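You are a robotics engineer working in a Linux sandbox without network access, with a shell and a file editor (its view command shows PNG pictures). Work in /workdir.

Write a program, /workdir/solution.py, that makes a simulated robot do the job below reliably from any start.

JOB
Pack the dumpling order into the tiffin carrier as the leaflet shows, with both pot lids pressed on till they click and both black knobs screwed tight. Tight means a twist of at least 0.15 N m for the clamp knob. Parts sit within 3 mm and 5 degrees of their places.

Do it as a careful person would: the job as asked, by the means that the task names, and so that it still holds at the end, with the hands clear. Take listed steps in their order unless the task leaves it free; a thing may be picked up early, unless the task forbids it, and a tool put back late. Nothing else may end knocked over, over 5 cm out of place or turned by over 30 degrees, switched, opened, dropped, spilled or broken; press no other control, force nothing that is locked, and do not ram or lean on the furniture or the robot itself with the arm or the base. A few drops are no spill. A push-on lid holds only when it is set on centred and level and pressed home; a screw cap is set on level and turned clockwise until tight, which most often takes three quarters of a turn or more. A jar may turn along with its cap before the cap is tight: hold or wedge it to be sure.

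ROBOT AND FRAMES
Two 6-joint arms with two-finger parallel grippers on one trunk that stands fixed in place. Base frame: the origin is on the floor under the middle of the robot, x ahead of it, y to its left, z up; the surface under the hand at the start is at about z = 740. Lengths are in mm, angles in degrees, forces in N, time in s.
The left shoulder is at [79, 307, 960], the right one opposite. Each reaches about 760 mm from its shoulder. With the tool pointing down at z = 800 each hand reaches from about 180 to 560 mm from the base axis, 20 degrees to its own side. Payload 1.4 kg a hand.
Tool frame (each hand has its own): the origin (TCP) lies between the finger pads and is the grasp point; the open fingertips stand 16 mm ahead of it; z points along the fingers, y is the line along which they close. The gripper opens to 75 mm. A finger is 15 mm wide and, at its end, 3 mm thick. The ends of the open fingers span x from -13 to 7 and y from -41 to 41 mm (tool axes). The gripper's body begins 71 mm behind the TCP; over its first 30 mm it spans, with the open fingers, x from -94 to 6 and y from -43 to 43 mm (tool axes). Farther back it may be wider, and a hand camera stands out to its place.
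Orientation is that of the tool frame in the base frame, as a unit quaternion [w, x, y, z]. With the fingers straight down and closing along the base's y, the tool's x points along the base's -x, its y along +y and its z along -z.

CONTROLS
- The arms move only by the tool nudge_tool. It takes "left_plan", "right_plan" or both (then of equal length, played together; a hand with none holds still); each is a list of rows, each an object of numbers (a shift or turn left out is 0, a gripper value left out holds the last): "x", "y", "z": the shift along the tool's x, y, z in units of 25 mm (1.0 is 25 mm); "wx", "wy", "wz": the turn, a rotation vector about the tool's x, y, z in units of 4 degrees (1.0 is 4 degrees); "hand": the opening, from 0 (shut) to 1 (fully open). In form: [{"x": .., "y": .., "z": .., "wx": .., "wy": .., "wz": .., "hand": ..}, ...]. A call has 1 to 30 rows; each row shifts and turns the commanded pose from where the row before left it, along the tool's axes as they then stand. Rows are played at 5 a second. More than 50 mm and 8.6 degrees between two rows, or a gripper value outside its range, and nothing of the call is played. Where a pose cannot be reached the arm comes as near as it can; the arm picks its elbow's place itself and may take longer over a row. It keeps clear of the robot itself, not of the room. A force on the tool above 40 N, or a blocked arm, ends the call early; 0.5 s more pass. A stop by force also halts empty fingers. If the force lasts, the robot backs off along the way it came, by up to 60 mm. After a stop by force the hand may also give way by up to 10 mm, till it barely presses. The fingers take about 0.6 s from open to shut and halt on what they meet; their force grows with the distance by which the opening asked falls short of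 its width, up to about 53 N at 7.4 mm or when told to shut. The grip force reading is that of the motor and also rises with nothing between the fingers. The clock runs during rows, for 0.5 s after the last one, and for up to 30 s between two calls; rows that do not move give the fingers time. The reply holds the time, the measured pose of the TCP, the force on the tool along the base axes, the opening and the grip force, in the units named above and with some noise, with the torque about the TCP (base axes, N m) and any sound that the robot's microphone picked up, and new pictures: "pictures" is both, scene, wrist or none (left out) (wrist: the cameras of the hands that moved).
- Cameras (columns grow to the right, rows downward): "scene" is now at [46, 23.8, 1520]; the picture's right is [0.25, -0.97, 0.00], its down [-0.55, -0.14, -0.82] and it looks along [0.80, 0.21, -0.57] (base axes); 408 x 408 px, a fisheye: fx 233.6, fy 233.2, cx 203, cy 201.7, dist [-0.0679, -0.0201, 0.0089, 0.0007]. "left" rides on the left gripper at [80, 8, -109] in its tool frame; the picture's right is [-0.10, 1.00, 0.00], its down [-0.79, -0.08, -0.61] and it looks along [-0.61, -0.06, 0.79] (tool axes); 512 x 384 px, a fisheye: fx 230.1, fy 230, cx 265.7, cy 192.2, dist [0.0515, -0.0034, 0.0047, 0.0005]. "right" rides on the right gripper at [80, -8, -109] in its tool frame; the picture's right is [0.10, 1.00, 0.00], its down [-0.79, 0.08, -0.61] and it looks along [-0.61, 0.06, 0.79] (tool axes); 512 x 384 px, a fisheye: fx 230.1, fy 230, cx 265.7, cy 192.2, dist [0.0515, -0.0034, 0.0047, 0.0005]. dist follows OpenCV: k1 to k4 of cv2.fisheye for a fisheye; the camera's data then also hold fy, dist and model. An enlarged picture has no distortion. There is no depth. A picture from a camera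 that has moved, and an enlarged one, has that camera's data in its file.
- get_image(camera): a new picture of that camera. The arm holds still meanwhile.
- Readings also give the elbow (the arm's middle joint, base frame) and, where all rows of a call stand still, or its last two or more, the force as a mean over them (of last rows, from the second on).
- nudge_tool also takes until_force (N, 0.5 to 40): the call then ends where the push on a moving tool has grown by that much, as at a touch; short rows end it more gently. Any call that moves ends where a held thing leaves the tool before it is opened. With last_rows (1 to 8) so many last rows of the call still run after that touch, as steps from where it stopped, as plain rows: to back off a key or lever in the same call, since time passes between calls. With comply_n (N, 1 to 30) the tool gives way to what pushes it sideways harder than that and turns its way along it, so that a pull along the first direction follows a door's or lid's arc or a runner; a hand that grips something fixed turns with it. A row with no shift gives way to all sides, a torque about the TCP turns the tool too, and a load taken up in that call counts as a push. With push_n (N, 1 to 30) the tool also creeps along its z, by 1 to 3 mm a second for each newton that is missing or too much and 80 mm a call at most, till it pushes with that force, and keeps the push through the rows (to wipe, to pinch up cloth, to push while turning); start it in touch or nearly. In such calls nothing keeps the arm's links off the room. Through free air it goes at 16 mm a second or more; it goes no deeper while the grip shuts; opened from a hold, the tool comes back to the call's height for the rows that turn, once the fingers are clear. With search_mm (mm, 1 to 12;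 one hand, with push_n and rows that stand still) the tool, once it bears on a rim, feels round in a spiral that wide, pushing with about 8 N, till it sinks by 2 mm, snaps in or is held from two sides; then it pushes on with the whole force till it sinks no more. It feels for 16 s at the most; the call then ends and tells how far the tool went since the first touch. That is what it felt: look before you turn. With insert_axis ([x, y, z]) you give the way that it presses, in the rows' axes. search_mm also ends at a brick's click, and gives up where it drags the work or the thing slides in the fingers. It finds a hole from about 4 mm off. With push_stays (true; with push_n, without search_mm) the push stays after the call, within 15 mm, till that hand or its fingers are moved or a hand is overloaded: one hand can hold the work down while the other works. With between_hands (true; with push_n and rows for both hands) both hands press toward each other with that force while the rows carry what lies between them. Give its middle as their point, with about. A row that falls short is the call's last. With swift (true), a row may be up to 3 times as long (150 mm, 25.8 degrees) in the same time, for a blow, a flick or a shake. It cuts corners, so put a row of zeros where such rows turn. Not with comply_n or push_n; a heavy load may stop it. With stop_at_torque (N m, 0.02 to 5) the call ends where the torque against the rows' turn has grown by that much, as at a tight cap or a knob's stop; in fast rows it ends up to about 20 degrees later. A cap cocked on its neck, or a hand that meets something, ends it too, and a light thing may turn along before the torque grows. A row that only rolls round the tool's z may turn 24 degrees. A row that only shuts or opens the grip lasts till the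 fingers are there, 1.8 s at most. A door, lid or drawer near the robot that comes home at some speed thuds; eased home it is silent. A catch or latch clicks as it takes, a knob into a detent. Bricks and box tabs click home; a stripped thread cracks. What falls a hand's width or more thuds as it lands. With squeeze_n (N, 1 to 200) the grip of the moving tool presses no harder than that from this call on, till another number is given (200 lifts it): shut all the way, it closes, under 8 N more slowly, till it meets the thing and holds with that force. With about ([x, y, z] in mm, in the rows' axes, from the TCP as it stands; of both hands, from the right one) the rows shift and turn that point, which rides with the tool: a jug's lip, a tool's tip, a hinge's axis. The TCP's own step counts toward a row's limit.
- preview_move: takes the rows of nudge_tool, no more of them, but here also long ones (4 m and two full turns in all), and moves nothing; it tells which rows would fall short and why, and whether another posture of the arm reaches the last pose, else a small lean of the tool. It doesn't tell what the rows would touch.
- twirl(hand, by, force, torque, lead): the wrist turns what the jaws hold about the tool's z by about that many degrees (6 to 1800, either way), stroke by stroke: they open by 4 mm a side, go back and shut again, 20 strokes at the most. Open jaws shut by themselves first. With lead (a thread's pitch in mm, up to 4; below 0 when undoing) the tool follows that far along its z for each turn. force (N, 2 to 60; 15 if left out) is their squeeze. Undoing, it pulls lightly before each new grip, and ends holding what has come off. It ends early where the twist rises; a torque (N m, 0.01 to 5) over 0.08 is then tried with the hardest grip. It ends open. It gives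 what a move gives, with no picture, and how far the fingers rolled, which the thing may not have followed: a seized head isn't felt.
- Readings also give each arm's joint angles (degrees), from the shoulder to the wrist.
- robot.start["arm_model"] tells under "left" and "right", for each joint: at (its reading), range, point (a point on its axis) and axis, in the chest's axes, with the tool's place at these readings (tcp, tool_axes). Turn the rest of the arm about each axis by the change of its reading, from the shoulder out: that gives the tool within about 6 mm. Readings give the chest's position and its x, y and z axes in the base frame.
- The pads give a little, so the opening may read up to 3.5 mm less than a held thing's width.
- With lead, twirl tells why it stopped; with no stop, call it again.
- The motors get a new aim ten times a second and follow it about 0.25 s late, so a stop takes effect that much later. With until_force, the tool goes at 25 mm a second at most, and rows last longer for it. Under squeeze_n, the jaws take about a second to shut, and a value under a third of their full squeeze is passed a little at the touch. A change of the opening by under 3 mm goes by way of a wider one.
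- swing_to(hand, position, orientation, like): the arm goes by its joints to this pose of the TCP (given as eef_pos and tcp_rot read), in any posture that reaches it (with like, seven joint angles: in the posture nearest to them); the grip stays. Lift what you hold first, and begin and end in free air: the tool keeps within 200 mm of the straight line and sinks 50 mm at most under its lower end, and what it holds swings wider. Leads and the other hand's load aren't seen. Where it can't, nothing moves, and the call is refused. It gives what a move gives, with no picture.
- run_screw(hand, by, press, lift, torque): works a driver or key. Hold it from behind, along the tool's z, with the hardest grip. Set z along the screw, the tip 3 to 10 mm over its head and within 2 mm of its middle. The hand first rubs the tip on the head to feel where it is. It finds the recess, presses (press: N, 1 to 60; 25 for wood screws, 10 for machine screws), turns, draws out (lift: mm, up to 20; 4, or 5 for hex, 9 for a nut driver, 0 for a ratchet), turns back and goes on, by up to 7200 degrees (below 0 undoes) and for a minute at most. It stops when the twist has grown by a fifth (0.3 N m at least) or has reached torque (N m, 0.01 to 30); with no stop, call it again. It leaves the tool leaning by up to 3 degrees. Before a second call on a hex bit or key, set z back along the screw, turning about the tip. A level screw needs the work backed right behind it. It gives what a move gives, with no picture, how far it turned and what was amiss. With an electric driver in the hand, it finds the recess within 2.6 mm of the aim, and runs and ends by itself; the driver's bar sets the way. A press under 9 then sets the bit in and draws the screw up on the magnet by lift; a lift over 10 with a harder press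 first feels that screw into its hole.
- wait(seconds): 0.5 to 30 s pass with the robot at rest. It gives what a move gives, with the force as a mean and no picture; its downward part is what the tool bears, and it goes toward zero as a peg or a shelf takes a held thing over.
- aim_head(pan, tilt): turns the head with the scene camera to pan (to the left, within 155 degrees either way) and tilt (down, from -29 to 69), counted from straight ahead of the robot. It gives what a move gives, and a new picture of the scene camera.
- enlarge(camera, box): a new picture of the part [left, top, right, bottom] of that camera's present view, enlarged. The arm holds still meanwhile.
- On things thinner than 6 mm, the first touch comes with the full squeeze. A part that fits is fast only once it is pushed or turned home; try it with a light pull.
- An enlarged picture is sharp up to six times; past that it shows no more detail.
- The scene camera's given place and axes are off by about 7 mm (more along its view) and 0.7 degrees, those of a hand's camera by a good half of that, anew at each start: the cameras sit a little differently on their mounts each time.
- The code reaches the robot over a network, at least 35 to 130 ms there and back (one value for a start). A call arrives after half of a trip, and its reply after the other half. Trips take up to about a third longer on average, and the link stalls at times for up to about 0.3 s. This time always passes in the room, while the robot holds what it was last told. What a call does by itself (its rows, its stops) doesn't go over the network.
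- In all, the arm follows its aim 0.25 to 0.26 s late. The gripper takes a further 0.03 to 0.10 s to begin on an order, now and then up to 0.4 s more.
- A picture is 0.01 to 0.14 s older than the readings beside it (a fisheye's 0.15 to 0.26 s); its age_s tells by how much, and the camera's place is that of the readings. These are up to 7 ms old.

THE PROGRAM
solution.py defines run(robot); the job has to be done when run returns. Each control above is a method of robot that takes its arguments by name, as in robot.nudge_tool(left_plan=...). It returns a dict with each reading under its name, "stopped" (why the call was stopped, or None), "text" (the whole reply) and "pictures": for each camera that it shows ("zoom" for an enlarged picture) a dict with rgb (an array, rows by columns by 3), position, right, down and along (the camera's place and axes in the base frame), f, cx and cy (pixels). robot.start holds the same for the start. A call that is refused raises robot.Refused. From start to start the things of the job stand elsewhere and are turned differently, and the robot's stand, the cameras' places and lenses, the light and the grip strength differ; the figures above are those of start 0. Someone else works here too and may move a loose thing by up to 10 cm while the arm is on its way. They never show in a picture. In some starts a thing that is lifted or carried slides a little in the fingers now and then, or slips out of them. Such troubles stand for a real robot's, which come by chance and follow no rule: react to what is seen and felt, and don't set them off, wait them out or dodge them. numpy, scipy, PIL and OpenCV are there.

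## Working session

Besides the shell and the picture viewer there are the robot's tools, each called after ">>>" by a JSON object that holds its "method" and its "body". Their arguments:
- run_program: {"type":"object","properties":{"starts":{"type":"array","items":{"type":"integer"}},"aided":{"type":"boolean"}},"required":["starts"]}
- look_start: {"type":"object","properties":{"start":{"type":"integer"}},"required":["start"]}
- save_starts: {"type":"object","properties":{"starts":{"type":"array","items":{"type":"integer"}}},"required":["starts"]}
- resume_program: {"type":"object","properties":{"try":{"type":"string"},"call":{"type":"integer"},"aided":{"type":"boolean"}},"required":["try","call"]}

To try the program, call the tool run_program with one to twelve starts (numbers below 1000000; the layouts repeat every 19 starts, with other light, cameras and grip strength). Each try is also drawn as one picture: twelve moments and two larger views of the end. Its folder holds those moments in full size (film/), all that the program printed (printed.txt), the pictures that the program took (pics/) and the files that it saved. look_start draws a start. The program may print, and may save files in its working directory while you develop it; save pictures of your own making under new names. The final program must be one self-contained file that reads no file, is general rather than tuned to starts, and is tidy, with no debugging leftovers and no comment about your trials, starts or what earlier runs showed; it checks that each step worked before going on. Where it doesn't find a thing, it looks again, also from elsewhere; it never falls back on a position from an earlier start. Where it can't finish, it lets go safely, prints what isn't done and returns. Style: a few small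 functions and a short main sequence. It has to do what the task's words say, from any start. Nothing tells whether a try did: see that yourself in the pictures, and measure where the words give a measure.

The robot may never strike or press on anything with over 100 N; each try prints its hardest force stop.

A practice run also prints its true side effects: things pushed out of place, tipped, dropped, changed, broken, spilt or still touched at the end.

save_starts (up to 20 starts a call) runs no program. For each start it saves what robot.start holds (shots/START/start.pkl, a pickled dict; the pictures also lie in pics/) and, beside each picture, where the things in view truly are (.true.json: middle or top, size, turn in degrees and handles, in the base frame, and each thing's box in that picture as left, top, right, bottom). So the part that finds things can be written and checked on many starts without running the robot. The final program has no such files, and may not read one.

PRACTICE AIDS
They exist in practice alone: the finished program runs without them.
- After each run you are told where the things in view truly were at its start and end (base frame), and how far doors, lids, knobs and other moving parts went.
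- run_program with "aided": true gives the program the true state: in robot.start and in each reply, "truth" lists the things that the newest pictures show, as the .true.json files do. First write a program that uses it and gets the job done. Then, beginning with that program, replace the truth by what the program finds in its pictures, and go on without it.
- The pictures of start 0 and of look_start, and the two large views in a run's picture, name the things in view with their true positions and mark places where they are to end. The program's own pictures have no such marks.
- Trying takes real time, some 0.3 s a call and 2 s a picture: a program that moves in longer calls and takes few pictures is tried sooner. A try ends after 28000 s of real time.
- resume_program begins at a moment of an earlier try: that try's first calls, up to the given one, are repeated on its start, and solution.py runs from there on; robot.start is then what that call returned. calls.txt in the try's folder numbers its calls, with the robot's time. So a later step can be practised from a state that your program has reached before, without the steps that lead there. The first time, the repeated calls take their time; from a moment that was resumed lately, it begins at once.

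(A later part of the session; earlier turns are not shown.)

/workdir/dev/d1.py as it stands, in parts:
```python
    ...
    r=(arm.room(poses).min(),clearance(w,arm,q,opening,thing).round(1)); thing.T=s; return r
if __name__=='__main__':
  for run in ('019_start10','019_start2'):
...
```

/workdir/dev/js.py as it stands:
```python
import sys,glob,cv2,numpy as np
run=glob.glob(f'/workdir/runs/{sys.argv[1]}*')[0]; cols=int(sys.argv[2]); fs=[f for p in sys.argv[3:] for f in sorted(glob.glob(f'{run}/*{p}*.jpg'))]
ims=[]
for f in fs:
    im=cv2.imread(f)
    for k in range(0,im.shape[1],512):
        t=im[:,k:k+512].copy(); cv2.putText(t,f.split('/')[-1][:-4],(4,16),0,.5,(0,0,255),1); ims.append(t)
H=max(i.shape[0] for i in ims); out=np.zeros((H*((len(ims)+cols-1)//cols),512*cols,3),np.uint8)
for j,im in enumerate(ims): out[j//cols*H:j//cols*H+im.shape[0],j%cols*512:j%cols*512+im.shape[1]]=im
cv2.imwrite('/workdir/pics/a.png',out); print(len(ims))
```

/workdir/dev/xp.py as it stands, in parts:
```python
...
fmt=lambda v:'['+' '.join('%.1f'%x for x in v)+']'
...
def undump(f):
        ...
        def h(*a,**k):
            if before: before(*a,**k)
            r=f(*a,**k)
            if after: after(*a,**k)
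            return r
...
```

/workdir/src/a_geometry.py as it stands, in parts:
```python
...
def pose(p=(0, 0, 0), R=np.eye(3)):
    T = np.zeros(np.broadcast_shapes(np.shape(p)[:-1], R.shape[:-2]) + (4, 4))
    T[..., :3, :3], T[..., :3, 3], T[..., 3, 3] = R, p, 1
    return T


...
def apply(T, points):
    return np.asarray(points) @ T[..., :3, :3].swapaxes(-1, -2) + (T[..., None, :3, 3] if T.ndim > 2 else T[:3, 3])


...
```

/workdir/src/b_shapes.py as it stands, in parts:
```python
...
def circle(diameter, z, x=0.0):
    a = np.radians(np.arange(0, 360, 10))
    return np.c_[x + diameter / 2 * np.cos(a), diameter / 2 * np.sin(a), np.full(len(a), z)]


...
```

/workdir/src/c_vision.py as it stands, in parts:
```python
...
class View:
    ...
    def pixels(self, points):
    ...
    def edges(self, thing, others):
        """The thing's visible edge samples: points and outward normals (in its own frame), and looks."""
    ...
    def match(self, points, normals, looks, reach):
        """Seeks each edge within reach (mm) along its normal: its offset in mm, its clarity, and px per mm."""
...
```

```bash
cd /workdir; cut -c1-250 runs/023_start7/log.txt | sed 's/ LOW .*//' | grep -v -e "^   follow" | head -190
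```

```text
    press 4 [791] hand [369.1 -54.6 864.6] F [0.1, -0.2, 0.7] M [0.0, 0.0, 0.0] w 0.0
['left_torque: [-0.04, 0.02, 0.0]', 'right_torque: [0.0, 0.0, 0.0]', "right joints allow a turn about the tool's z of: [170.0, -70.0]", 'stops so far: 1, the hardest at 40 N']
   [792] ['heard: snap']
    press 9 [792] hand [369.4 -54.6 863.6] F [0.5, -0.5, 4.2] M [0.09, -0.03, 0.01] w 0.0
['left_torque: [0.0, 0.01, -0.05]', 'right_torque: [0.09, -0.03, 0.01]', "right joints allow a turn about the tool's z of: [170.0, -70.0]", 'heard: snap', 'stops so far: 1, the hardest at 40 N']
    up [793] hand [367.3 -55.5 936.6] F [0.2, -0.1, 0.7] M [0.0, 0.01, 0.01] w 0.0
== step 14 cover 0
-- pick cover [629.1 -168.6 740.0 91.5] right cost 6.2 tilt 45 [7.8 -0.0 20.8]
[796] reach_for_see 0.76 r [-2.8 0.5 -1.2 0.4 0.6 0.2] | cover 0.73 [0.6 0.1 -0.0 -0.0 -0.0 0.4]
    arrive 1 miss 1.4 
[798] reach_for_see 0.74 r [0.1 0.0 -0.4 0.1 0.1 0.0] | cover 0.70 [0.0 -0.1 0.0 -0.0 -0.0 -0.1]
    arrive 1 miss 0.6 
[803] pick_up_check_held 0.60 r [0.0 0.0 0.0 0.0 0.0 0.0] | pads 0.60 [-8.1 -0.0 8.6 0.0 0.7 -0.1]
   width 23.0
[806] align_check_held 0.74 r [1.8 -0.1 3.1 -0.2 0.4 -0.3] | pads 0.63 [-6.4 0.1 11.8 0.3 3.3 -0.0]
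    arrive 6 miss 0.5 
[816] align_check_held 0.69 r [-0.3 1.3 -0.8 -0.2 -0.4 -0.0] | pads 0.69 [-6.3 0.3 11.8 0.2 3.5 0.0]
    arrive 4 miss 0.6 
[824] align_check_held 0.69 r [-0.5 0.3 -0.1 0.0 -0.0 0.2] | pads 0.70 [-6.4 0.3 11.8 0.2 3.5 0.0]
[829] thread_check_held 0.74 r [0.1 0.4 -0.2 0.0 0.1 -0.2] | pads 0.67 [-6.2 0.2 11.7 0.1 3.4 -0.0]
[831] thread_check_held 0.67 r [0.2 0.7 0.1 0.0 -0.0 0.0] | pads 0.58 [-6.4 0.0 11.9 0.1 3.4 -0.0]
[833] thread_check_held 0.69 r [-0.4 0.6 -0.1 -0.0 -0.1 0.0] | pads 0.56 [-6.5 0.1 12.0 0.1 3.7 -0.0]
[838] ih2_is_home 0.74 r [-0.7 0.2 -0.1 -0.4 -0.2 0.3] | cover 0.74 [0.7 -0.8 0.4 0.1 0.1 0.1]
-- home cover True
      T carrier frame [374.0, 2.0, 815.0] size [212.0, 80.0, 151.0] yaw -90.0 tilt 0 [740.0, 891.0]
      T tin cover [375.0, 2.0, 862.0] size [210.0, 84.0, 14.0] yaw 90.0 tilt 0 [855.0, 869.0]
      T carrying handle [667.0, 79.0, 762.0] size [212.0, 20.0, 44.0] yaw -90.0 tilt 0 [740.0, 784.0]
== step 15 handle 0
-- pick handle [661.2 80.4 740.0 90.4] left cost 0.8 tilt 40 [0.0 2.6 37.8]
[842] reach_for_see 0.99 l [0.1 1.6 -1.5 0.4 0.4 -0.1] | handle 0.99 [-0.5 -1.1 -0.0 0.0 -0.0 -0.4]
    arrive 5 miss 0.8 
[848] reach_for_see 0.98 l [0.1 0.1 0.3 0.0 0.0 -0.0] | handle 0.98 [0.3 0.3 -0.0 0.0 -0.0 0.1]
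[852] pick_up_check_held 0.92 l [-0.6 0.3 -0.1 0.0 0.0 -0.2] | pads 0.90 [2.2 -0.6 2.3 0.2 0.3 -0.0]
   width 14.4
[854] align_check_held 0.70 l [-2.3 -1.9 0.6 0.0 -0.6 -0.1] | pads 0.90 [2.0 -0.5 2.5 0.4 0.3 -0.1]
    arrive 6 miss 1.8 [0.5 0.3 -1.6 0.3 0.1 0.2]
[864] align_check_held 0.74 l [0.1 0.9 -0.0 -0.1 -0.1 0.1] | pads 0.83 [2.7 -0.5 0.9 0.4 0.6 0.4]
    arrive 2 miss 0.6 
[870] align_check_held 0.76 l [-0.1 -0.3 0.4 0.0 -0.0 -0.0] | pads 0.82 [2.7 -0.5 0.9 0.3 0.7 0.4]
    arrive 6 miss 1.2 [-0.4 0.7 0.8 0.1 0.3 -0.2]
[880] align_check_held 0.76 l [-0.3 -0.6 -0.1 -0.0 0.1 0.1] | pads 0.84 [2.6 -0.5 0.9 0.3 0.7 0.4]
    arrive 2 miss 0.6 
[886] align_check_held 0.74 l [0.6 0.4 -0.1 0.1 -0.1 -0.1] | pads 0.82 [2.7 -0.5 1.0 0.3 0.7 0.4]
    arrive 5 miss 0.6 
[895] align_check_held 0.77 l [-0.8 -0.6 -0.0 -0.0 0.0 -0.2] | pads 0.83 [2.6 -0.5 0.9 0.3 0.7 0.4]
    arrive 4 miss 0.4 
[904] thread_check_held 0.77 l [0.2 0.3 0.4 -0.0 -0.1 0.3] | pads 0.93 [2.8 -0.5 0.9 0.8 -0.8 0.2]
[906] align_check_held 0.71 l [0.4 -0.2 -1.1 0.2 0.2 -0.2] | pads 0.84 [2.5 -0.5 1.6 0.9 -0.2 0.1]
    arrive 6 miss 1.5 [-1.0 -0.8 0.3 -0.0 0.2 -0.0]
[916] align_check_held 0.76 l [0.3 0.7 0.6 -0.3 -0.0 0.1] | pads 0.84 [2.9 -0.4 0.9 0.9 -0.9 0.2]
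    arrive 6 miss 0.5 
[926] align_check_held 0.73 l [-0.1 -0.2 0.1 0.1 0.0 -0.1] | pads 0.84 [2.9 -0.4 0.8 1.0 -0.9 0.2]
[931] thread_check_held 0.71 l [0.3 -0.1 1.5 0.0 0.6 0.2] | pads 0.83 [2.8 -0.5 0.9 1.6 -1.0 0.4]
[933] thread_check_held 0.73 l [0.3 -0.2 -1.3 -0.1 -0.2 -0.2] | pads 0.88 [2.2 -0.6 2.5 1.9 -1.6 0.2]
[935] thread_check_held 0.73 l [-0.4 -0.3 0.0 -0.1 -0.1 0.0] | pads 0.93 [2.3 -0.6 2.5 2.2 -2.1 0.2]
[940] ih2_is_home 0.64 l [0.0 0.5 0.0 0.2 -0.2 0.1] | handle 0.89 [-0.8 0.5 1.1 -0.5 -0.1 0.2]
-- home handle True
      T carrier frame [374.0, 1.0, 815.0] size [212.0, 80.0, 151.0] yaw -90.0 tilt 0 [740.0, 891.0]
      T tin cover [375.0, 2.0, 862.0] size [210.0, 84.0, 14.0] yaw 90.0 tilt 0 [855.0, 869.0]
      T carrying handle [374.0, 1.0, 891.0] size [212.0, 20.0, 44.0] yaw -90.0 tilt 0 [869.0, 912.0]
-- pick knob [430.5 -153.0 740.0 -0.0] right cost 0.0 tilt 0 [0.0 0.0 19.5]
[944] reach_for_see 0.75 r [1.5 -2.2 0.3 -0.0 -0.0 -0.0] | knob 0.79 [0.3 -1.0 -0.0 0.0 0.0 -0.0]
    arrive 3 miss 1.0 
[948] reach_for_see 0.74 r [0.0 -0.0 0.1 0.0 0.0 0.0] | knob 0.71 [-0.2 -0.1 -0.0 -0.0 -0.0 0.0]
[952] pick_up_check_held 0.74 r [-0.4 0.0 -0.1 0.0 -0.1 -0.2] | pads 0.96 [-1.8 0.1 1.6 -0.0 -0.2 -0.0]
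   width 25.0
[954] align_check_held 0.71 r [-0.6 -0.7 -0.6 0.3 0.1 -0.1] | pads 0.83 [-2.3 0.1 2.4 -0.0 0.2 -0.0]
    arrive 4 miss 0.3 
[961] align_check_held 0.70 r [0.7 -0.6 -1.8 0.5 0.1 0.0] | pads 0.75 [-2.4 0.6 1.7 -0.0 -0.4 -0.0]
    arrive 6 miss 0.2 
[970] align_check_held 0.71 r [-0.0 0.3 -0.0 -0.1 0.0 0.0] | pads 0.71 [-1.7 0.8 0.8 -0.0 -0.6 0.0]
    arrive 6 miss 0.8 [0.2 0.3 -1.1 -0.2 0.5 0.1]
[979] align_check_held 0.69 r [-0.0 0.2 -0.2 -0.0 -0.1 -0.0] | pads 0.75 [-1.5 0.8 0.5 -0.0 -0.7 0.0]
    arrive 6 miss 1.5 [0.3 0.2 2.0 0.3 -0.3 -0.1]
[988] align_check_held 0.70 r [-0.3 0.4 0.1 0.1 0.1 -0.0] | pads 0.73 [-1.3 0.8 0.2 -0.0 -0.9 0.0]
    arrive 6 miss 0.4 
[997] align_check_held 0.69 r [0.1 -0.1 -0.1 -0.0 0.0 -0.1] | pads 0.73 [-1.5 0.8 0.4 0.0 -0.7 0.0]
    arrive 1 miss 0.4 
[1002] lk_check_held 0.67 r [0.1 -0.0 0.3 -0.1 -0.2 0.2] | pads 0.68 [-1.5 0.8 0.4 0.0 -0.6 0.0]
    knob h16 [1002] hand [369.9 -94.2 908.1] F [1.1, -0.6, 0.8] M [0.0, -0.03, 0.0] w 25.0 [-95.6 -0.4 148.2] tilt 0.2
[1006] lk_check_held 0.67 r [-1.0 1.2 0.9 -0.0 -0.1 0.3] | pads 0.69 [-1.5 0.8 0.3 0.0 -0.5 0.0]
    knob h12 [1006] hand [369.4 -94.6 907.3] F [-0.5, 1.0, 1.7] M [0.02, -0.04, 0.02] w 25.0 [-95.9 -0.0 147.5] tilt 0.3
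[1010] lk_check_held 0.68 r [-0.3 0.0 0.1 -0.1 -0.2 0.0] | pads 0.79 [-2.8 0.7 1.5 0.0 0.2 0.0]
    knob h8 [1010] hand [368.5 -95.3 900.0] F [0.3, -0.3, 0.1] M [0.01, 0.0, 0.01] w 25.0 [-96.1 1.5 138.9] tilt 1.2
[1014] lk_check_held 0.68 r [-0.2 -0.1 0.6 -0.0 -0.2 -0.1] | pads 0.83 [-4.0 0.6 3.0 0.1 1.0 0.0]
    knob h4 [1014] hand [367.9 -95.4 898.0] F [-0.8, 0.0, 1.8] M [-0.02, -0.12, 0.0] w 25.0 [-95.3 2.8 135.5] tilt 1.5
[1018] lk_check_held 0.69 r [-0.4 0.6 0.3 -0.2 -0.1 -0.0] | pads 0.83 [-4.2 0.6 3.4 0.1 0.9 0.0]
    knob h0 [1018] hand [367.6 -95.1 898.2] F [-1.9, 1.0, 3.8] M [-0.05, -0.04, -0.03] w 25.0 [-94.4 3.5 135.4] tilt 0.5
[1022] lk_check_held 0.68 r [-0.3 0.3 -0.4 0.0 0.0 -0.1] | pads 0.78 [-4.9 0.6 4.2 0.1 1.0 0.0]
    knob h-4 [1022] hand [367.4 -94.8 897.6] F [-2.0, 1.7, 5.9] M [-0.03, -0.03, -0.01] w 25.0 [-93.6 4.2 134.0] tilt 0.4
['left_torque: [0.0, -0.03, 0.0]', 'right_torque: [-0.03, -0.03, -0.01]', "right joints allow a turn about the tool's z of: [220.0, -20.0]", 'stops so far: 1, the hardest at 40 N']
turn 180
[1026] lk_check_held 0.58 r [0.1 -0.6 -0.1 -0.1 0.2 0.1] | pads 0.83 [-4.4 0.7 3.6 0.1 0.7 -0.0]
    rolled 45 [1026] hand [367.3 -95.7 897.9] F [-2.5, -0.8, 1.7] M [0.05, -0.28, 0.01] w 25.0 [-93.3 1.4 134.8] tilt 1.0
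['left_torque: [0.01, 0.01, 0.02]', 'right_torque: [0.05, -0.28, 0.01]', "right joints allow a turn about the tool's z of: [180.0, -60.0]", 'stops so far: 1, the hardest at 40 N']
[1030] lk_check_held 0.64 r [-0.1 -0.5 -0.5 0.3 0.0 -0.2] | pads 0.74 [-4.2 0.5 3.3 0.1 0.6 -0.0]
    rolled 90 [1030] hand [366.3 -95.7 897.0] F [-1.4, 1.3, 2.5] M [-0.08, -0.17, 0.03] w 25.0 [-94.1 -0.7 134.2] tilt 1.6
['left_torque: [-0.01, 0.02, -0.03]', 'right_torque: [-0.08, -0.17, 0.03]', "right joints allow a turn about the tool's z of: [130.0, -110.0]", 'stops so far: 1, the hardest at 40 N']
[1034] lk_check_held 0.63 r [-0.7 0.3 0.7 0.3 0.4 -0.1] | pads 0.76 [-4.6 0.5 3.7 0.1 0.9 0.0]
    rolled 135 [1034] hand [365.9 -95.0 897.8] F [0.2, 0.6, 2.2] M [0.11, -0.02, -0.01] w 25.0 [-95.9 -2.1 134.5] tilt 2.6
['left_torque: [0.0, -0.02, -0.04]', 'right_torque: [0.11, -0.02, -0.01]', "right joints allow a turn about the tool's z of: [90.0, -150.0]", 'stops so far: 1, the hardest at 40 N']
[1038] lk_check_held 0.70 r [-0.0 0.4 0.8 -0.2 0.1 0.3] | pads 0.75 [-4.1 0.7 2.8 0.0 0.6 -0.0]
    rolled 180 [1038] hand [366.6 -93.9 898.2] F [-0.6, 0.6, 2.5] M [0.14, -0.11, 0.01] w 25.0 [-97.7 -1.7 135.7] tilt 2.5
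['left_torque: [0.04, 0.0, 0.01]', 'right_torque: [0.14, -0.11, 0.01]', "right joints allow a turn about the tool's z of: [40.0, -200.0]", 'stops so far: 1, the hardest at 40 N']
[1042] lk_check_held 0.72 r [1.1 -0.9 -1.3 -0.1 -0.4 -0.4] | pads 0.77 [-4.1 0.7 2.9 0.0 0.6 -0.0]
    pulled [1042] hand [366.7 -93.8 898.4] F [-1.4, 0.0, -8.3] M [0.04, -0.01, -0.02] w 25.0 [-97.7 -1.6 135.8] tilt 2.5
[1046] lk_check_held 0.69 r [-0.4 -0.4 1.2 -0.1 0.3 -0.1] | pads 0.75 [-3.9 0.7 2.7 0.0 0.5 -0.0]
    back [1046] hand [366.8 -93.8 898.2] F [1.0, 0.9, 3.0] M [-0.05, -0.08, -0.05] w 25.0 [-97.7 -1.5 135.9] tilt 2.3
twirl ['left_torque: [0.02, 0.01, 0.03]', 'right_torque: [0.01, -0.02, 0.0]', 'stops so far: 1, the hardest at 40 N', 'fingers rolled: 270.0', 'strokes: 3']
[1050] attempt_knob 0.62 r [-0.0 0.9 -1.5 0.2 -0.1 0.2] | knob 0.71 [1.5 2.0 0.7 -0.3 0.2 0.0]
   knob [-96.2 0.4 136.6] (np.float64(0.7144891168760217), 115) hand over knob [-0.4 -1.4 20.2] 59.5
   re-centred 4.438637167419247
twirl ['left_torque: [0.02, -0.01, 0.03]', 'right_torque: [0.01, 0.0, 0.01]', 'stops so far: 1, the hardest at 40 N', 'fingers rolled: 270.0', 'strokes: 3']
[1055] attempt_knob 0.72 r [-0.7 0.4 0.8 -0.0 -0.1 -0.1] | knob 0.77 [-0.1 0.3 0.2 -0.1 -0.0 -0.0]
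   knob [-96.3 0.7 136.8] (np.float64(0.766525309194218), 132) hand over knob [-5.8 -3.0 27.6] 39.7
   re-centred 5.433216811165758
twirl ['left_torque: [0.04, 0.04, -0.02]', 'right_torque: [0.02, 0.0, 0.01]', 'stops so far: 1, the hardest at 40 N', 'fingers rolled: 720.0', 'strokes: 5']
[1060] attempt_knob 0.74 r [0.3 -0.4 0.4 0.1 0.1 -0.2] | knob 0.83 [0.1 0.2 -1.2 -0.1 0.0 -0.0]
   knob [-96.1 1.0 135.6] (np.float64(0.8333333333333334), 132) hand over knob [-2.5 1.2 26.5] 38.7
   re-centred 5.804849161139667
twirl ['left_torque: [-0.02, -0.02, -0.05]', 'right_torque: [0.0, -0.02, 0.04]', 'stops so far: 1, the hardest at 40 N', 'fingers rolled: 720.0', 'strokes: 5']
[1065] attempt_knob 0.71 r [0.0 0.2 -0.0 0.0 -0.2 0.1] | knob 0.83 [0.0 -0.3 -1.8 0.0 -0.1 -0.0]
   knob [-96.1 0.7 133.8] (np.float64(0.8333333333333334), 132) hand over knob [-1.9 -1.1 26.1] 38.7
   re-centred 5.06852818498528
twirl ['left_torque: [0.01, 0.01, 0.03]', 'right_torque: [0.0, -0.02, -0.02]', 'stops so far: 1, the hardest at 40 N', 'fingers rolled: 700.0', 'strokes: 6']
[1070] attempt_knob 0.50 r [1.2 -1.5 0.2 -0.4 0.2 -0.2] | knob 0.69 [-0.1 0.1 -1.8 -0.1 0.0 -0.0]
   knob [-96.2 0.8 132.0] (np.float64(0.689922480620155), 129) hand over knob [-0.7 1.5 25.7] 74.9
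   re-centred 5.640280504895851
   [1072] stopped: the twist at the wrist rose to the torque asked for
twirl ['left_torque: [-0.03, 0.05, 0.01]', 'right_torque: [0.02, -0.01, -0.03]', 'stops so far: 1, the hardest at 40 N', 'fingers rolled: 18.0', 'strokes: 2', 'stopped: the twist at the wrist rose to the torque asked for']
[1075] attempt_knob 0.56 r [-0.3 1.5 -0.4 -0.2 0.2 0.4] | knob 0.81 [-0.1 0.2 -0.7 -0.0 -0.1 -0.0]
   knob [-96.3 1.0 131.3] (np.float64(0.8100476178985375), 104) hand over knob [0.0 -0.8 22.3] 40.0
[1081] attempt_knob 0.57 r [0.3 -0.3 -1.2 0.4 -0.1 0.0] | knob 0.82 [-0.2 -0.1 -0.6 0.0 -0.0 -0.0]
   knob [-96.5 0.9 130.7] (np.float64(0.8231232000721825), 126)
-- pick knob [401.9 194.1 740.0 -0.2] left cost 0.0 tilt 0 [0.0 0.0 19.5]
[1084] reach_for_see 0.68 l [2.6 -0.0 1.3 0.8 0.4 0.1] | knob 0.71 [0.1 -0.2 -0.0 0.0 0.0 -0.0]
    arrive 3 miss 1.1 
[1088] reach_for_see 0.72 l [0.0 0.6 0.4 0.1 -0.0 -0.1] | knob 0.64 [0.2 0.1 -0.0 -0.0 -0.0 0.0]
[1092] pick_up_check_held 0.71 l [-0.3 -0.8 -1.0 -0.0 0.0 0.1] | pads 1.00 [-1.7 -0.4 -1.1 0.0 0.0 0.0]
   width 24.6
[1094] align_check_held 0.57 l [-0.2 -0.1 -0.4 -0.3 0.3 -0.2] | pads 0.71 [-1.8 -0.4 -0.9 0.0 -0.1 0.0]
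    arrive 6 miss 0.6 [0.0 -0.5 -0.2 -0.0 0.1 -0.1]
[1103] align_check_held 0.57 l [-0.3 1.4 -0.4 -0.7 -0.4 -0.2] | pads 0.82 [-0.9 -0.2 -2.6 0.0 -1.0 -0.0]
    arrive 6 miss 1.8 [-0.9 -0.5 -2.0 0.3 0.2 -0.2]
[1112] align_check_held 0.59 l [0.2 0.4 0.3 -0.1 -0.1 0.2] | pads 0.92 [-0.1 0.2 -3.4 -0.0 -1.5 -0.0]
    arrive 6 miss 0.5 [-0.4 0.1 -0.6 -0.1 -0.2 0.1]
[1121] align_check_held 0.57 l [-0.1 0.3 0.1 -0.1 -0.0 0.0] | pads 0.81 [0.4 0.5 -3.8 -0.0 -1.9 -0.0]
[1125] lk_check_held 0.59 l [0.1 -0.2 0.9 0.2 -0.0 -0.2] | pads 0.84 [0.7 0.6 -4.2 -0.0 -2.2 -0.0]
    knob h16 [1125] hand [366.9 98.2 909.7] F [0.5, -0.2, 3.2] M [0.01, 0.05, 0.01] w 24.6 [96.6 -0.6 154.4] tilt 0.2
[1127] align_check_held 0.60 l [-0.4 -1.3 0.1 0.3 0.0 0.0] | pads 0.67 [1.7 0.1 -4.2 0.0 -2.2 0.0]
    arrive 6 miss 0.9 [-0.6 0.7 0.1 -0.1 -0.0 -0.0]
[1136] align_check_held 0.56 l [0.2 0.8 -0.7 -0.3 0.2 -0.0] | pads 0.62 [0.6 0.1 -4.3 0.0 -2.1 0.0]
    arrive 6 miss 1.0 [0.0 -0.9 -0.5 0.2 0.3 0.2]
[1145] align_check_held 0.60 l [0.1 0.5 -0.3 -0.1 -0.1 0.1] | pads 0.90 [1.3 0.4 -4.7 0.0 -2.4 -0.0]
    arrive 1 miss 0.3 
[1149] align_check_held 0.60 l [-0.0 0.0 0.2 -0.0 0.0 0.1] | pads 0.76 [2.3 0.7 -5.8 0.0 -2.9 -0.0]
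    arrive 4 miss 0.4 
[1156] align_check_held 0.58 l [0.0 -0.2 0.2 0.0 0.1 0.0] | pads 0.64 [2.3 0.5 -6.0 0.0 -3.0 -0.0]
    arrive 6 miss 0.5 [-0.2 0.4 0.3 0.0 -0.1 -0.0]
[1165] align_check_held 0.60 l [-0.1 -0.3 0.4 0.0 0.2 0.0] | pads 0.61 [3.1 0.6 -6.7 0.0 -3.4 -0.0]
    arrive 6 miss 1.0 [-0.3 0.3 1.2 -0.1 -0.0 0.2]
[1175] lk_check_held 0.60 l [-0.6 -1.0 1.0 0.2 -0.4 -0.2] | pads 0.61 [2.7 0.3 -6.4 0.1 -3.3 -0.0]
    knob h16 [1175] hand [363.9 95.8 908.6] F [-0.9, -1.7, 9.7] M [0.05, 0.09, 0.02] w 24.6 [95.8 1.0 155.7] tilt 1.3
[1177] align_check_held 0.57 l [-0.1 -0.9 -0.9 0.3 0.1 0.1] | pads 0.58 [3.4 0.1 -6.1 0.1 -3.3 0.0]
    arrive 1 miss 0.5 
[1181] align_check_held 0.60 l [-0.2 0.8 -0.2 -0.3 0.1 -0.1] | pads 0.68 [3.5 0.5 -7.1 0.1 -3.8 -0.0]
    arrive 6 miss 1.0 [0.7 0.5 0.9 -0.0 -0.1 -0.1]
[1190] align_check_held 0.60 l [0.2 0.1 0.3 -0.0 -0.0 0.0] | pads 0.66 [4.4 0.9 -8.1 0.0 -4.3 -0.0]
    arrive 6 miss 1.8 [1.3 -0.4 1.6 -0.2 -0.4 0.0]
[1199] align_check_held 0.62 l [0.8 1.1 0.8 0.0 -0.2 0.2] | pads 0.71 [4.8 0.7 -8.5 0.1 -4.4 -0.0]
    arrive 6 miss 2.2 [1.3 -0.1 2.3 0.1 -0.6 -0.2]
[1208] align_check_held 0.62 l [0.8 0.6 0.4 0.1 -0.1 0.1] | pads 0.78 [5.3 0.4 -9.0 0.1 -4.6 0.0]
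    arrive 6 miss 2.2 [1.4 -0.1 2.3 -0.0 -0.5 0.3]
[1217] align_check_held 0.63 l [0.4 0.3 0.4 -0.0 -0.2 0.0] | pads 0.76 [6.0 0.6 -9.8 0.1 -5.1 0.0]
    arrive 6 miss 3.4 [2.6 0.5 2.9 0.0 -0.7 0.0]
[1227] lk_check_held 0.62 l [-0.9 -1.5 1.2 0.1 -0.3 -0.0] | pads 0.73 [6.1 0.6 -9.6 0.1 -5.4 0.0]
    knob h16 [1227] hand [364.7 93.7 907.7] F [-1.1, -0.6, 21.9] M [0.05, 0.18, 0.01] w 24.6 [95.6 -2.0 158.5] tilt 1.6
['left_torque: [0.02, 0.0, 0.01]', 'right_torque: [0.0, 0.02, -0.01]', "left joints allow a turn about the tool's z of: [20.0, -220.0]", 'stops so far: 1, the hardest at 40 N']
turn 15
[1232] lk_check_held 0.64 l [0.2 0.5 -1.1 0.0 0.1 0.1] | pads 0.67 [6.3 0.6 -9.8 0.1 -5.6 0.0]
    pulled [1232] hand [364.6 93.3 908.8] F [-0.6, -0.2, 9.0] M [0.07, 0.02, 0.07] w 24.6 [95.3 -1.9 159.8] tilt 1.4
[1236] lk_check_held 0.63 l [-0.3 -0.4 0.5 0.0 0.1 -0.1] | pads 0.73 [6.4 0.6 -9.8 0.1 -5.9 0.0]
    back [1236] hand [364.4 93.1 907.7] F [-0.6, -1.6, 18.4] M [0.08, 0.16, 0.01] w 24.6 [95.1 -1.9 158.9] tilt 1.6
Setback knob not on
[1239] withdraw_check_held 0.57 l [-0.6 -0.1 -0.8 0.1 0.1 0.2] | pads 0.41 [3.2 0.6 -10.8 0.1 -6.9 0.0]
! Traceback (most recent call last):
  File "/workdir/dev/exp.py", line 8, in attempt
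    try: take_stock(w)
         ~~~~~~~~~~^^^
  File "xp.py", line 47, in h
```

```bash
cd /workdir/dev; python3 js.py 023_start7 3 0970_ 1121_ 1208_
```

```text
9
```

View /workdir/pics/a.png

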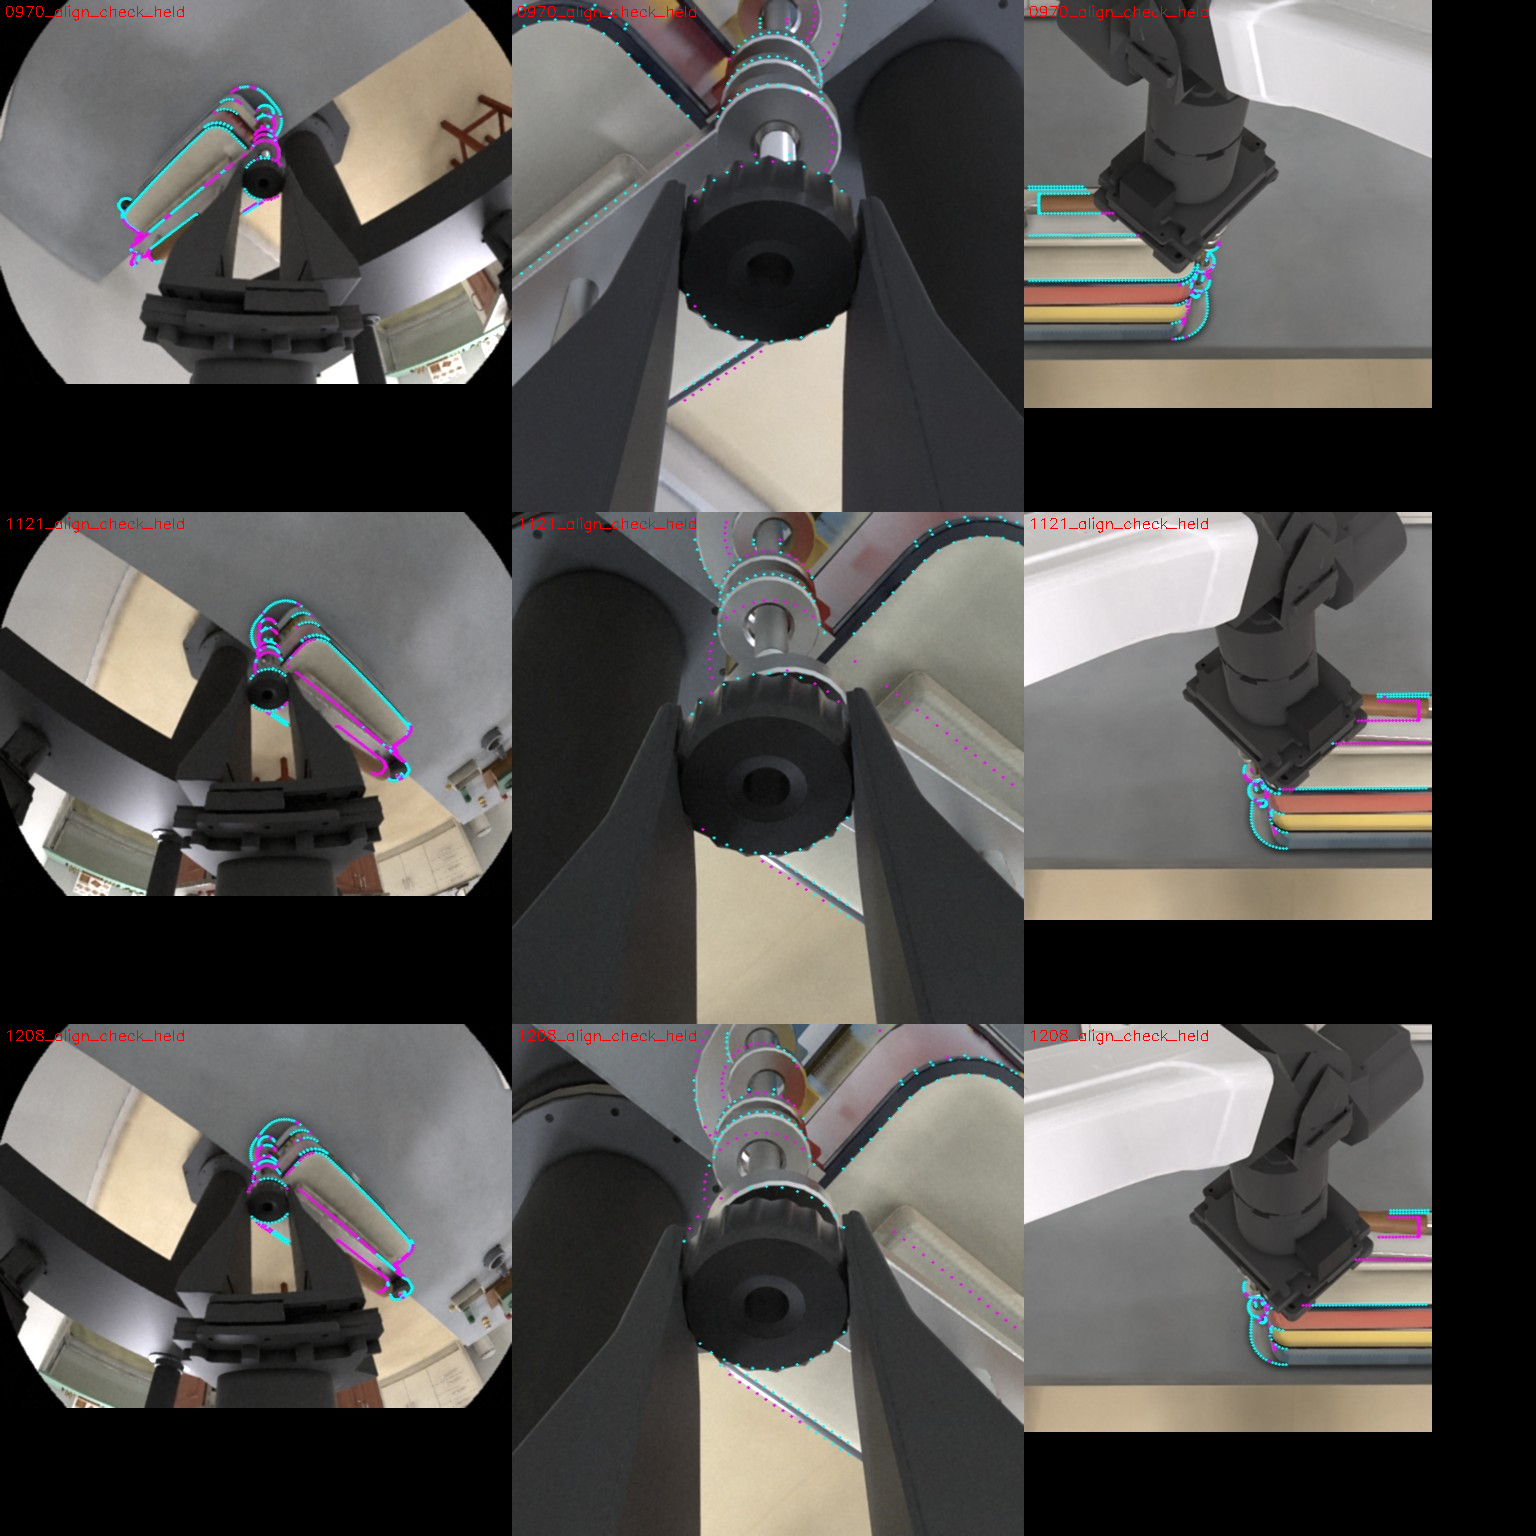

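```bash
cd /workdir/dev; cat > h1.py <<'E'
from load import *
for f in sorted(glob.glob('/workdir/runs/023_start7/*.look')):
    n=int(os.path.basename(f)[:4])
    if n not in (940,954,1002,1022,1046,1050,1055,1060,1065,1070,1075,1081,1084,1094,1103,1121): continue
    views,things,hid,hand=undump(f); h=[t for t in things if t.kind=='handle'][0]; fr=[t for t in things if t.kind=='frame'][0]
    best=None; T0=h.T
    for p in (0,3,6):
        h.T=T0@pose((0,0,0),np.eye(3)); s=np.sign(T0[1,0]); h.T=T0@pose((-s*90,0,0))@pose(R=rot(0,-s*p,0))@pose((s*90,0,0))
        sh=fit(views,[h],hid,{h:np.array([1,1,4,3,3,.5])},6)[h]
        if not best or sh[0]>best[0][0]: best=(sh,h.T)
    print(n,'%.2f/%d'%best[0],fmt(apply(inv(fr.T)@best[1],[(-96,0,0),(96,0,0)]).ravel()))
E
python3 h1.py; python3 js.py 023_start7 3 1065_ 1075_ 1081_
```

```text
940 0.88/395 [-96.7 0.2 129.7 95.3 0.8 130.3]
954 0.81/179 [-96.3 -0.4 129.3 95.7 -0.4 128.8]
1002 0.77/314 [-97.7 -0.4 127.2 94.3 0.8 131.0]
1022 0.80/257 [-95.2 -0.3 127.3 96.8 1.0 131.8]
1046 0.83/356 [-96.5 0.3 129.6 95.5 0.5 129.9]
1050 0.79/228 [-97.0 0.9 130.7 95.0 1.6 131.1]
1055 0.82/366 [-96.9 -0.2 129.2 95.1 1.0 130.6]
1060 0.80/372 [-96.8 0.0 129.6 95.2 1.4 131.3]
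1065 0.77/367 [-96.9 -0.4 129.1 95.0 1.6 131.6]
1070 0.77/359 [-97.7 0.8 128.9 93.2 1.3 148.9]
1075 0.78/197 [-95.6 -0.2 125.5 94.8 0.5 150.3]
1081 0.73/232 [-96.4 -0.1 125.9 93.9 0.8 151.2]
1084 0.23/23 [-96.0 -0.3 129.6 96.0 -0.5 126.4]
1094 0.86/156 [-95.7 -0.1 123.3 94.3 -0.7 151.0]
1103 0.83/233 [-97.1 0.4 124.4 93.2 -0.5 149.5]
1121 0.83/221 [-97.1 0.2 125.1 93.4 -0.2 149.3]
9
```

```bash
cd /workdir/dev; cat > v1.py <<'E'
from load import *
def crop(view,p,size,out=500,things=(),hid=(),gain=150):
    uv=view.pixels(p); h=view.f[0]*size/2/norm(p-view.camera.at); s=out/(2*h)
    M=np.array([[s,0,out/2-s*uv[0]],[0,s,out/2-s*uv[1]]])
    rgb=view.picture['rgb'] if hasattr(view,'picture') else view.rgb*view.grey
    im=cv2.warpAffine(np.clip(255*(rgb/view.grey*gain/255)**.75,0,255).astype(np.uint8),M,(out,out),flags=cv2.INTER_CUBIC)
    for t in things:
        P,n,l=view.edges(t,hid)
        if len(P)==0: continue
        W=apply(t.T,P); off,cl,sc=view.match(W,n@t.T[:3,:3].T,l,1.5)
        for q,o,c,k in zip(view.pixels(W),off,cl,sc):
            ok=c>.5 and abs(o)<2*np.hypot(.35/k,.2)+.2
            cv2.circle(im,tuple(((M[:,:2]@q+M[:,2])*16).astype(int)),24,(0,255,255) if ok else (255,0,255),-1,cv2.LINE_AA,4)
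    return im
def sheet(ims,cols,f='/workdir/pics/a.png'):
    ims=ims+[ims[0]*0]*(-len(ims)%cols)
    cv2.imwrite(f,np.vstack([np.hstack(ims[k:k+cols]) for k in range(0,len(ims),cols)])[...,::-1])
if __name__=='__main__':
    ims=[]
    for run,ns in [('021_start10',(215,220,229,233,248,272))]:
        for n in ns:
            views,things,hid,hand=undump(glob.glob(f'/workdir/runs/{run}/{n:04d}*.look')[0])
            p=min([t for t in things if t.kind=='parcel'],key=lambda t:norm(t.at-hand.at))
            ims.append(crop(views[0],apply(p.T,(0,0,8)),120,500,things,hid))
    sheet(ims,3)
E
python3 v1.py
```

```text
(no output)
```

View /workdir/pics/a.png

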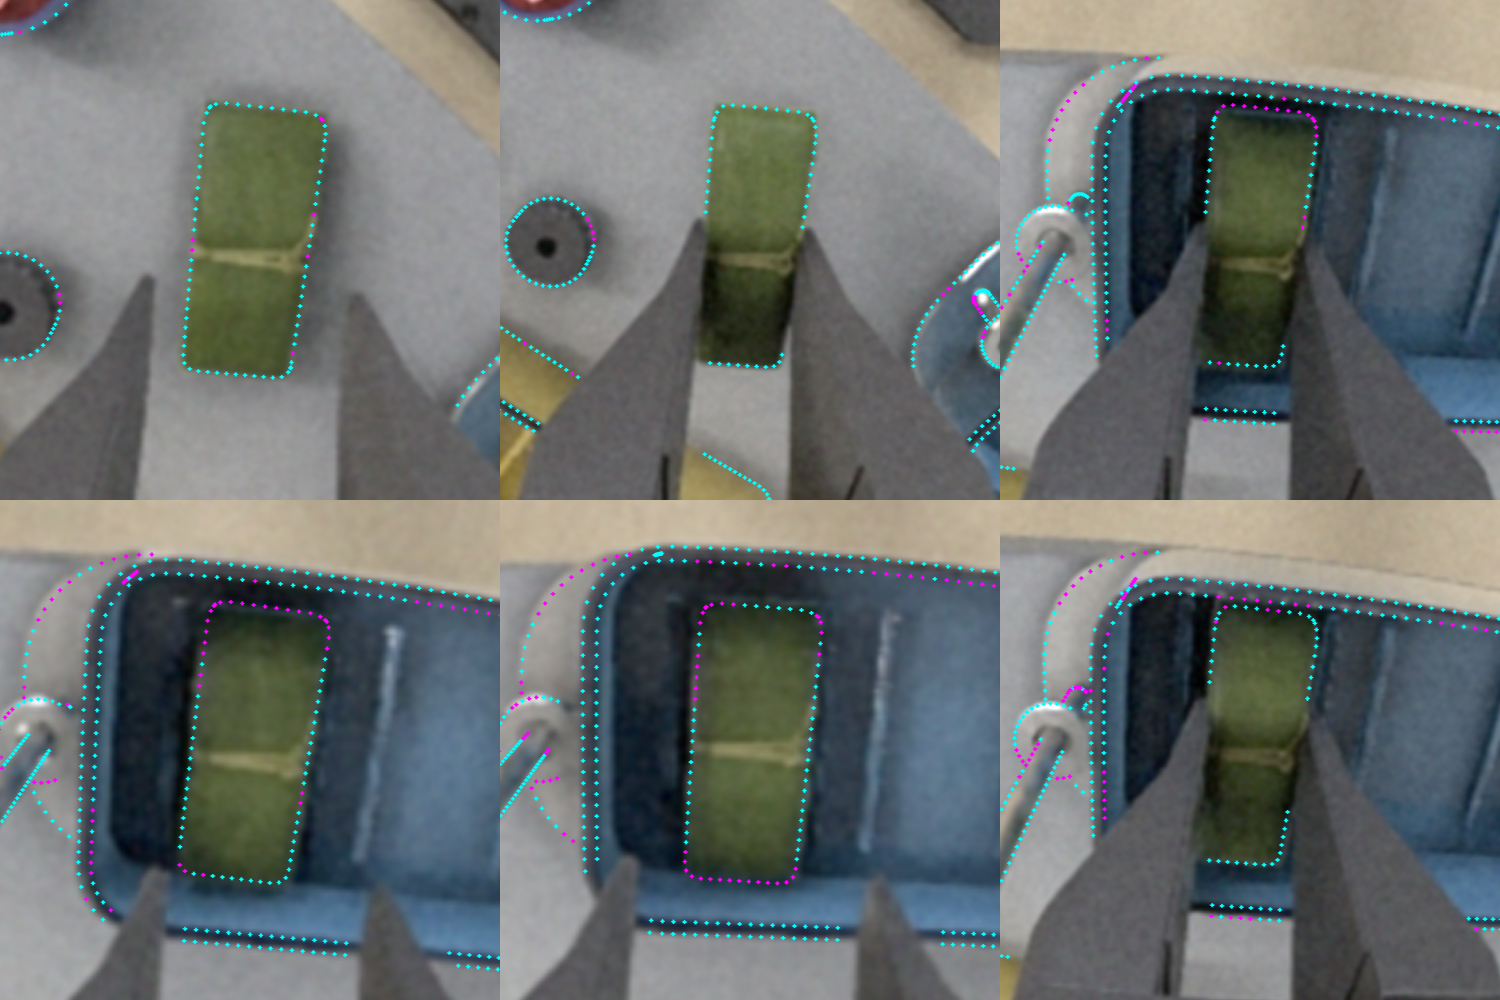

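```bash
cd /workdir; for r in 021_start7 021_start10 021_start13 021_start2; do echo $r; awk '/== step (0|4|8) /{p=1} /== step (1|2|3|5|6|7|9) /{p=0} p' runs/$r/log.txt | sed 's/ LOW .*//' | awk '/== step/{printf "\n%s:",$0} /align_check/{printf " a"} /thread_check/{printf " T"} /arrive/{printf "%s",$2} /home/{printf " %s",$0} /Setback/{printf " %s",$0}'; echo; done; cat dev/p1.py dev/maps.py
```

```text
021_start7

== step 0 blue tin 0:11 a6 a6 a6 a3 a T T T T T [227] ih2_is_home 0.74 l [-0.4 -0.6 -1.3 0.2 -0.1 0.1] | blue tin 0.72 [0.9 0.3 1.0 0.9 -0.3 0.0] -- home blue tin True
== step 4 yellow tin 0:21 a6 a6 a2 a6 a1 a6 T T T T [433] ih2_is_home 0.75 r [-0.6 0.8 -1.2 -0.1 -0.2 0.1] | yellow tin 0.84 [0.4 0.5 1.0 1.2 0.3 -0.3] -- home yellow tin True
== step 8 red tin 0:2 a6 a3 a T T T [606] ih2_is_home 0.75 l [-1.2 -0.7 -1.7 -0.1 -0.4 -0.2] | red tin 0.81 [0.9 -1.6 -1.7 -0.2 0.2 0.1] -- home red tin True
021_start10

== step 0 blue tin 0:2 a6 a2 a T T T T T [209] ih2_is_home 0.76 l [-0.5 -0.1 -0.5 0.0 -0.2 0.1] | blue tin 0.82 [0.6 -0.0 -0.1 0.6 -0.7 0.6] -- home blue tin True
== step 4 yellow tin 0:1 a6 a6 a6 a1 a T a6 a6 a6 a5 a T T T T [543] ih2_is_home 0.76 r [1.2 -0.1 -3.0 0.1 -0.4 0.2] | yellow tin 0.89 [0.4 0.6 1.5 1.0 0.2 -0.3] -- home yellow tin True
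021_start13

== step 0 blue tin 0:22 a6 a3 a6 a T T T T T [200] ih2_is_home 0.72 l [-3.0 -1.2 1.2 0.3 0.1 -0.1] | blue tin 0.78 [0.1 -0.4 0.6 -0.5 -0.8 0.4] -- home blue tin True
021_start2

== step 0 blue tin 0:62 a6 a T T T T T [193] ih2_is_home 0.68 l [-2.6 -0.8 0.2 -0.1 0.1 -0.0] | blue tin 0.78 [-0.3 0.5 -0.3 0.5 -0.6 0.2] -- home blue tin True
from load import *
import maps
W=pickle.load(open('/workdir/dev/worlds.pkl','rb'))
class Fake:
    def __init__(s,k): s.start=pickle.load(open(f'/workdir/shots/{k}/start.pkl','rb'))
def world(s):
    w=World(Fake(s)); w.things=[Thing(k,T) for k,T in W[s][0]]; w.front,w.wall=W[s][1:3]; w.ground=ndimage.maximum_filter(W[s][3],25); w.busy=None
    for a in w.arms: a.target=PARKED
    return w
def desc(way,T):
    q=way.arm.joints(T@way.grasp.pick); return '%s%.1f(t%.0f)'%(way.arm.side[0],way.cost,180-tilt_of(T@way.grasp.pick))
ORDER=[('blue tin','frame',0,PLATE),*[('parcel','blue tin',x,2) for x in BAYS],('yellow tin','frame',0,PLATE+TIN_HEIGHT),*[('parcel','yellow tin',x,2) for x in BAYS],
 ('red tin','frame',0,PLATE+2*TIN_HEIGHT),('dish','red tin',0,2),*[('pot','red tin',x,2) for x in RINGS],*[('lid','red tin',x,17) for x in RINGS],('cover','frame',0,110),('handle','frame',0,112.5),*[('knob','frame',x,147) for x in (-ROD,ROD)]]
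def sim(s):
    w=world(s); fr=w.of_kind('frame')[0]; t0=time.time(); path,blockers=plan_station(w,fr); out=[f's{s} st {path[-1][:2,3].round()} {time.time()-t0:.1f}s clear:']
    ghosts=[Thing('frame',T) for T in path[::2]]+[Thing('frame',shifted(path[-1],(x,y,0))) for x in (-20,20) for y in (-20,20)]
    while blockers:
        for t in blockers:
            spots=list(itertools.islice(free_spots(w,t,ghosts),12)); goals=[(T,k/4) for k,S in enumerate(spots) for T in alike(t,S)[::(1 if t.shape.period else 2)]]
            way=find_way(w,t,goals)
            if way: out.append(t.kind[:3]+':'+desc(way,t.T)); t.T=goals[way.goal][0]; blockers.remove(t); break
        else: out.append('FAIL %s'%[t.kind for t in blockers]); break
    for a in w.arms:
        try: h=rod_grasp(w,a,fr,path); out.append('rod t%.0f'%(180-tilt_of(h)))
        except Setback as e: out.append('FAIL '+str(e))
    fr.T=path[-1]; im=maps.draw(w.things,w.front,w.wall,W[s][3],.4,str(s)); out.append('\n   ')
    for kind,hk,x,z in ORDER:
        holder=w.of_kind(hk)[0]; best=None
        for t in [t for t in w.of_kind(kind) if not t.parent]:
            goals=[(holder.T@T,c) for T,c in seats(t,holder,x,z)]; way=find_way(w,t,goals,kind=='knob')
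            if way and (not best or way.cost<best[1].cost): best=(t,way,goals)
        if best: t,way,goals=best; out.append(kind[:3]+':'+desc(way,t.T))
        else: out.append('**%s@%s'%(kind,t.at[:2].round()))
        t.T=goals[0][0]; t.attach(holder)
    print(*out,'%.0fs'%(time.time()-t0),flush=True); return im
if __name__=='__main__':
    ims=[sim(int(s)) for s in sys.argv[1:] or range(19)]; sheet(ims,4,'a.png')
from load import *
COL={'frame':(150,150,150),'blue tin':(40,110,200),'yellow tin':(220,190,40),'red tin':(200,40,40),'cover':(230,220,180),'handle':(150,90,40),'parcel':(90,150,40),'pot':(230,120,60),'dish':(40,50,140),'lid':(40,200,90),'knob':(10,10,10)}
def draw(things,front,wall,strangers,k=.45,title=''):
    Hh,Ww=int(660*k),int(1200*k); im=np.full((Hh,Ww,3),255,np.uint8)
    px=lambda P:np.c_[(620-P[:,1])*k,(900-P[:,0])*k].round().astype(np.int32)
    v,u=np.indices((Hh,Ww)); X,Y=900-v/k,620-u/k
    i=np.clip(((X-CORNER[0])/CELL).astype(int),0,CELLS[0]-1); j=np.clip(((Y-CORNER[1])/CELL).astype(int),0,CELLS[1]-1)
    im[X<front]=(215,200,170); im[strangers[i,j]>TABLE+1]=(255,180,255)
    for s in (1,-1):
        for r in (489,534,616): cv2.circle(im,tuple(px(np.array([[60,300*s]]))[0].tolist()),int(r*k),(200,200,200),1)
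    for t in sorted(things,key=lambda t:t.at[2]):
        for b in t.shape.blocks: cv2.fillConvexPoly(im,cv2.convexHull(px(apply(t.T,b[0]))),COL[t.kind])
    cv2.putText(im,title,(5,18),0,.6,(0,0,0)); im[-1]=0; im[:,-1]=0
    return im
if __name__=='__main__':
    W=pickle.load(open('worlds.pkl','rb'))
    ims=[draw([Thing(k,T) for k,T in W[s][0]],*W[s][1:],k=.4,title=str(s)) for s in range(19)]
    sheet(ims,4,'a.png')
```

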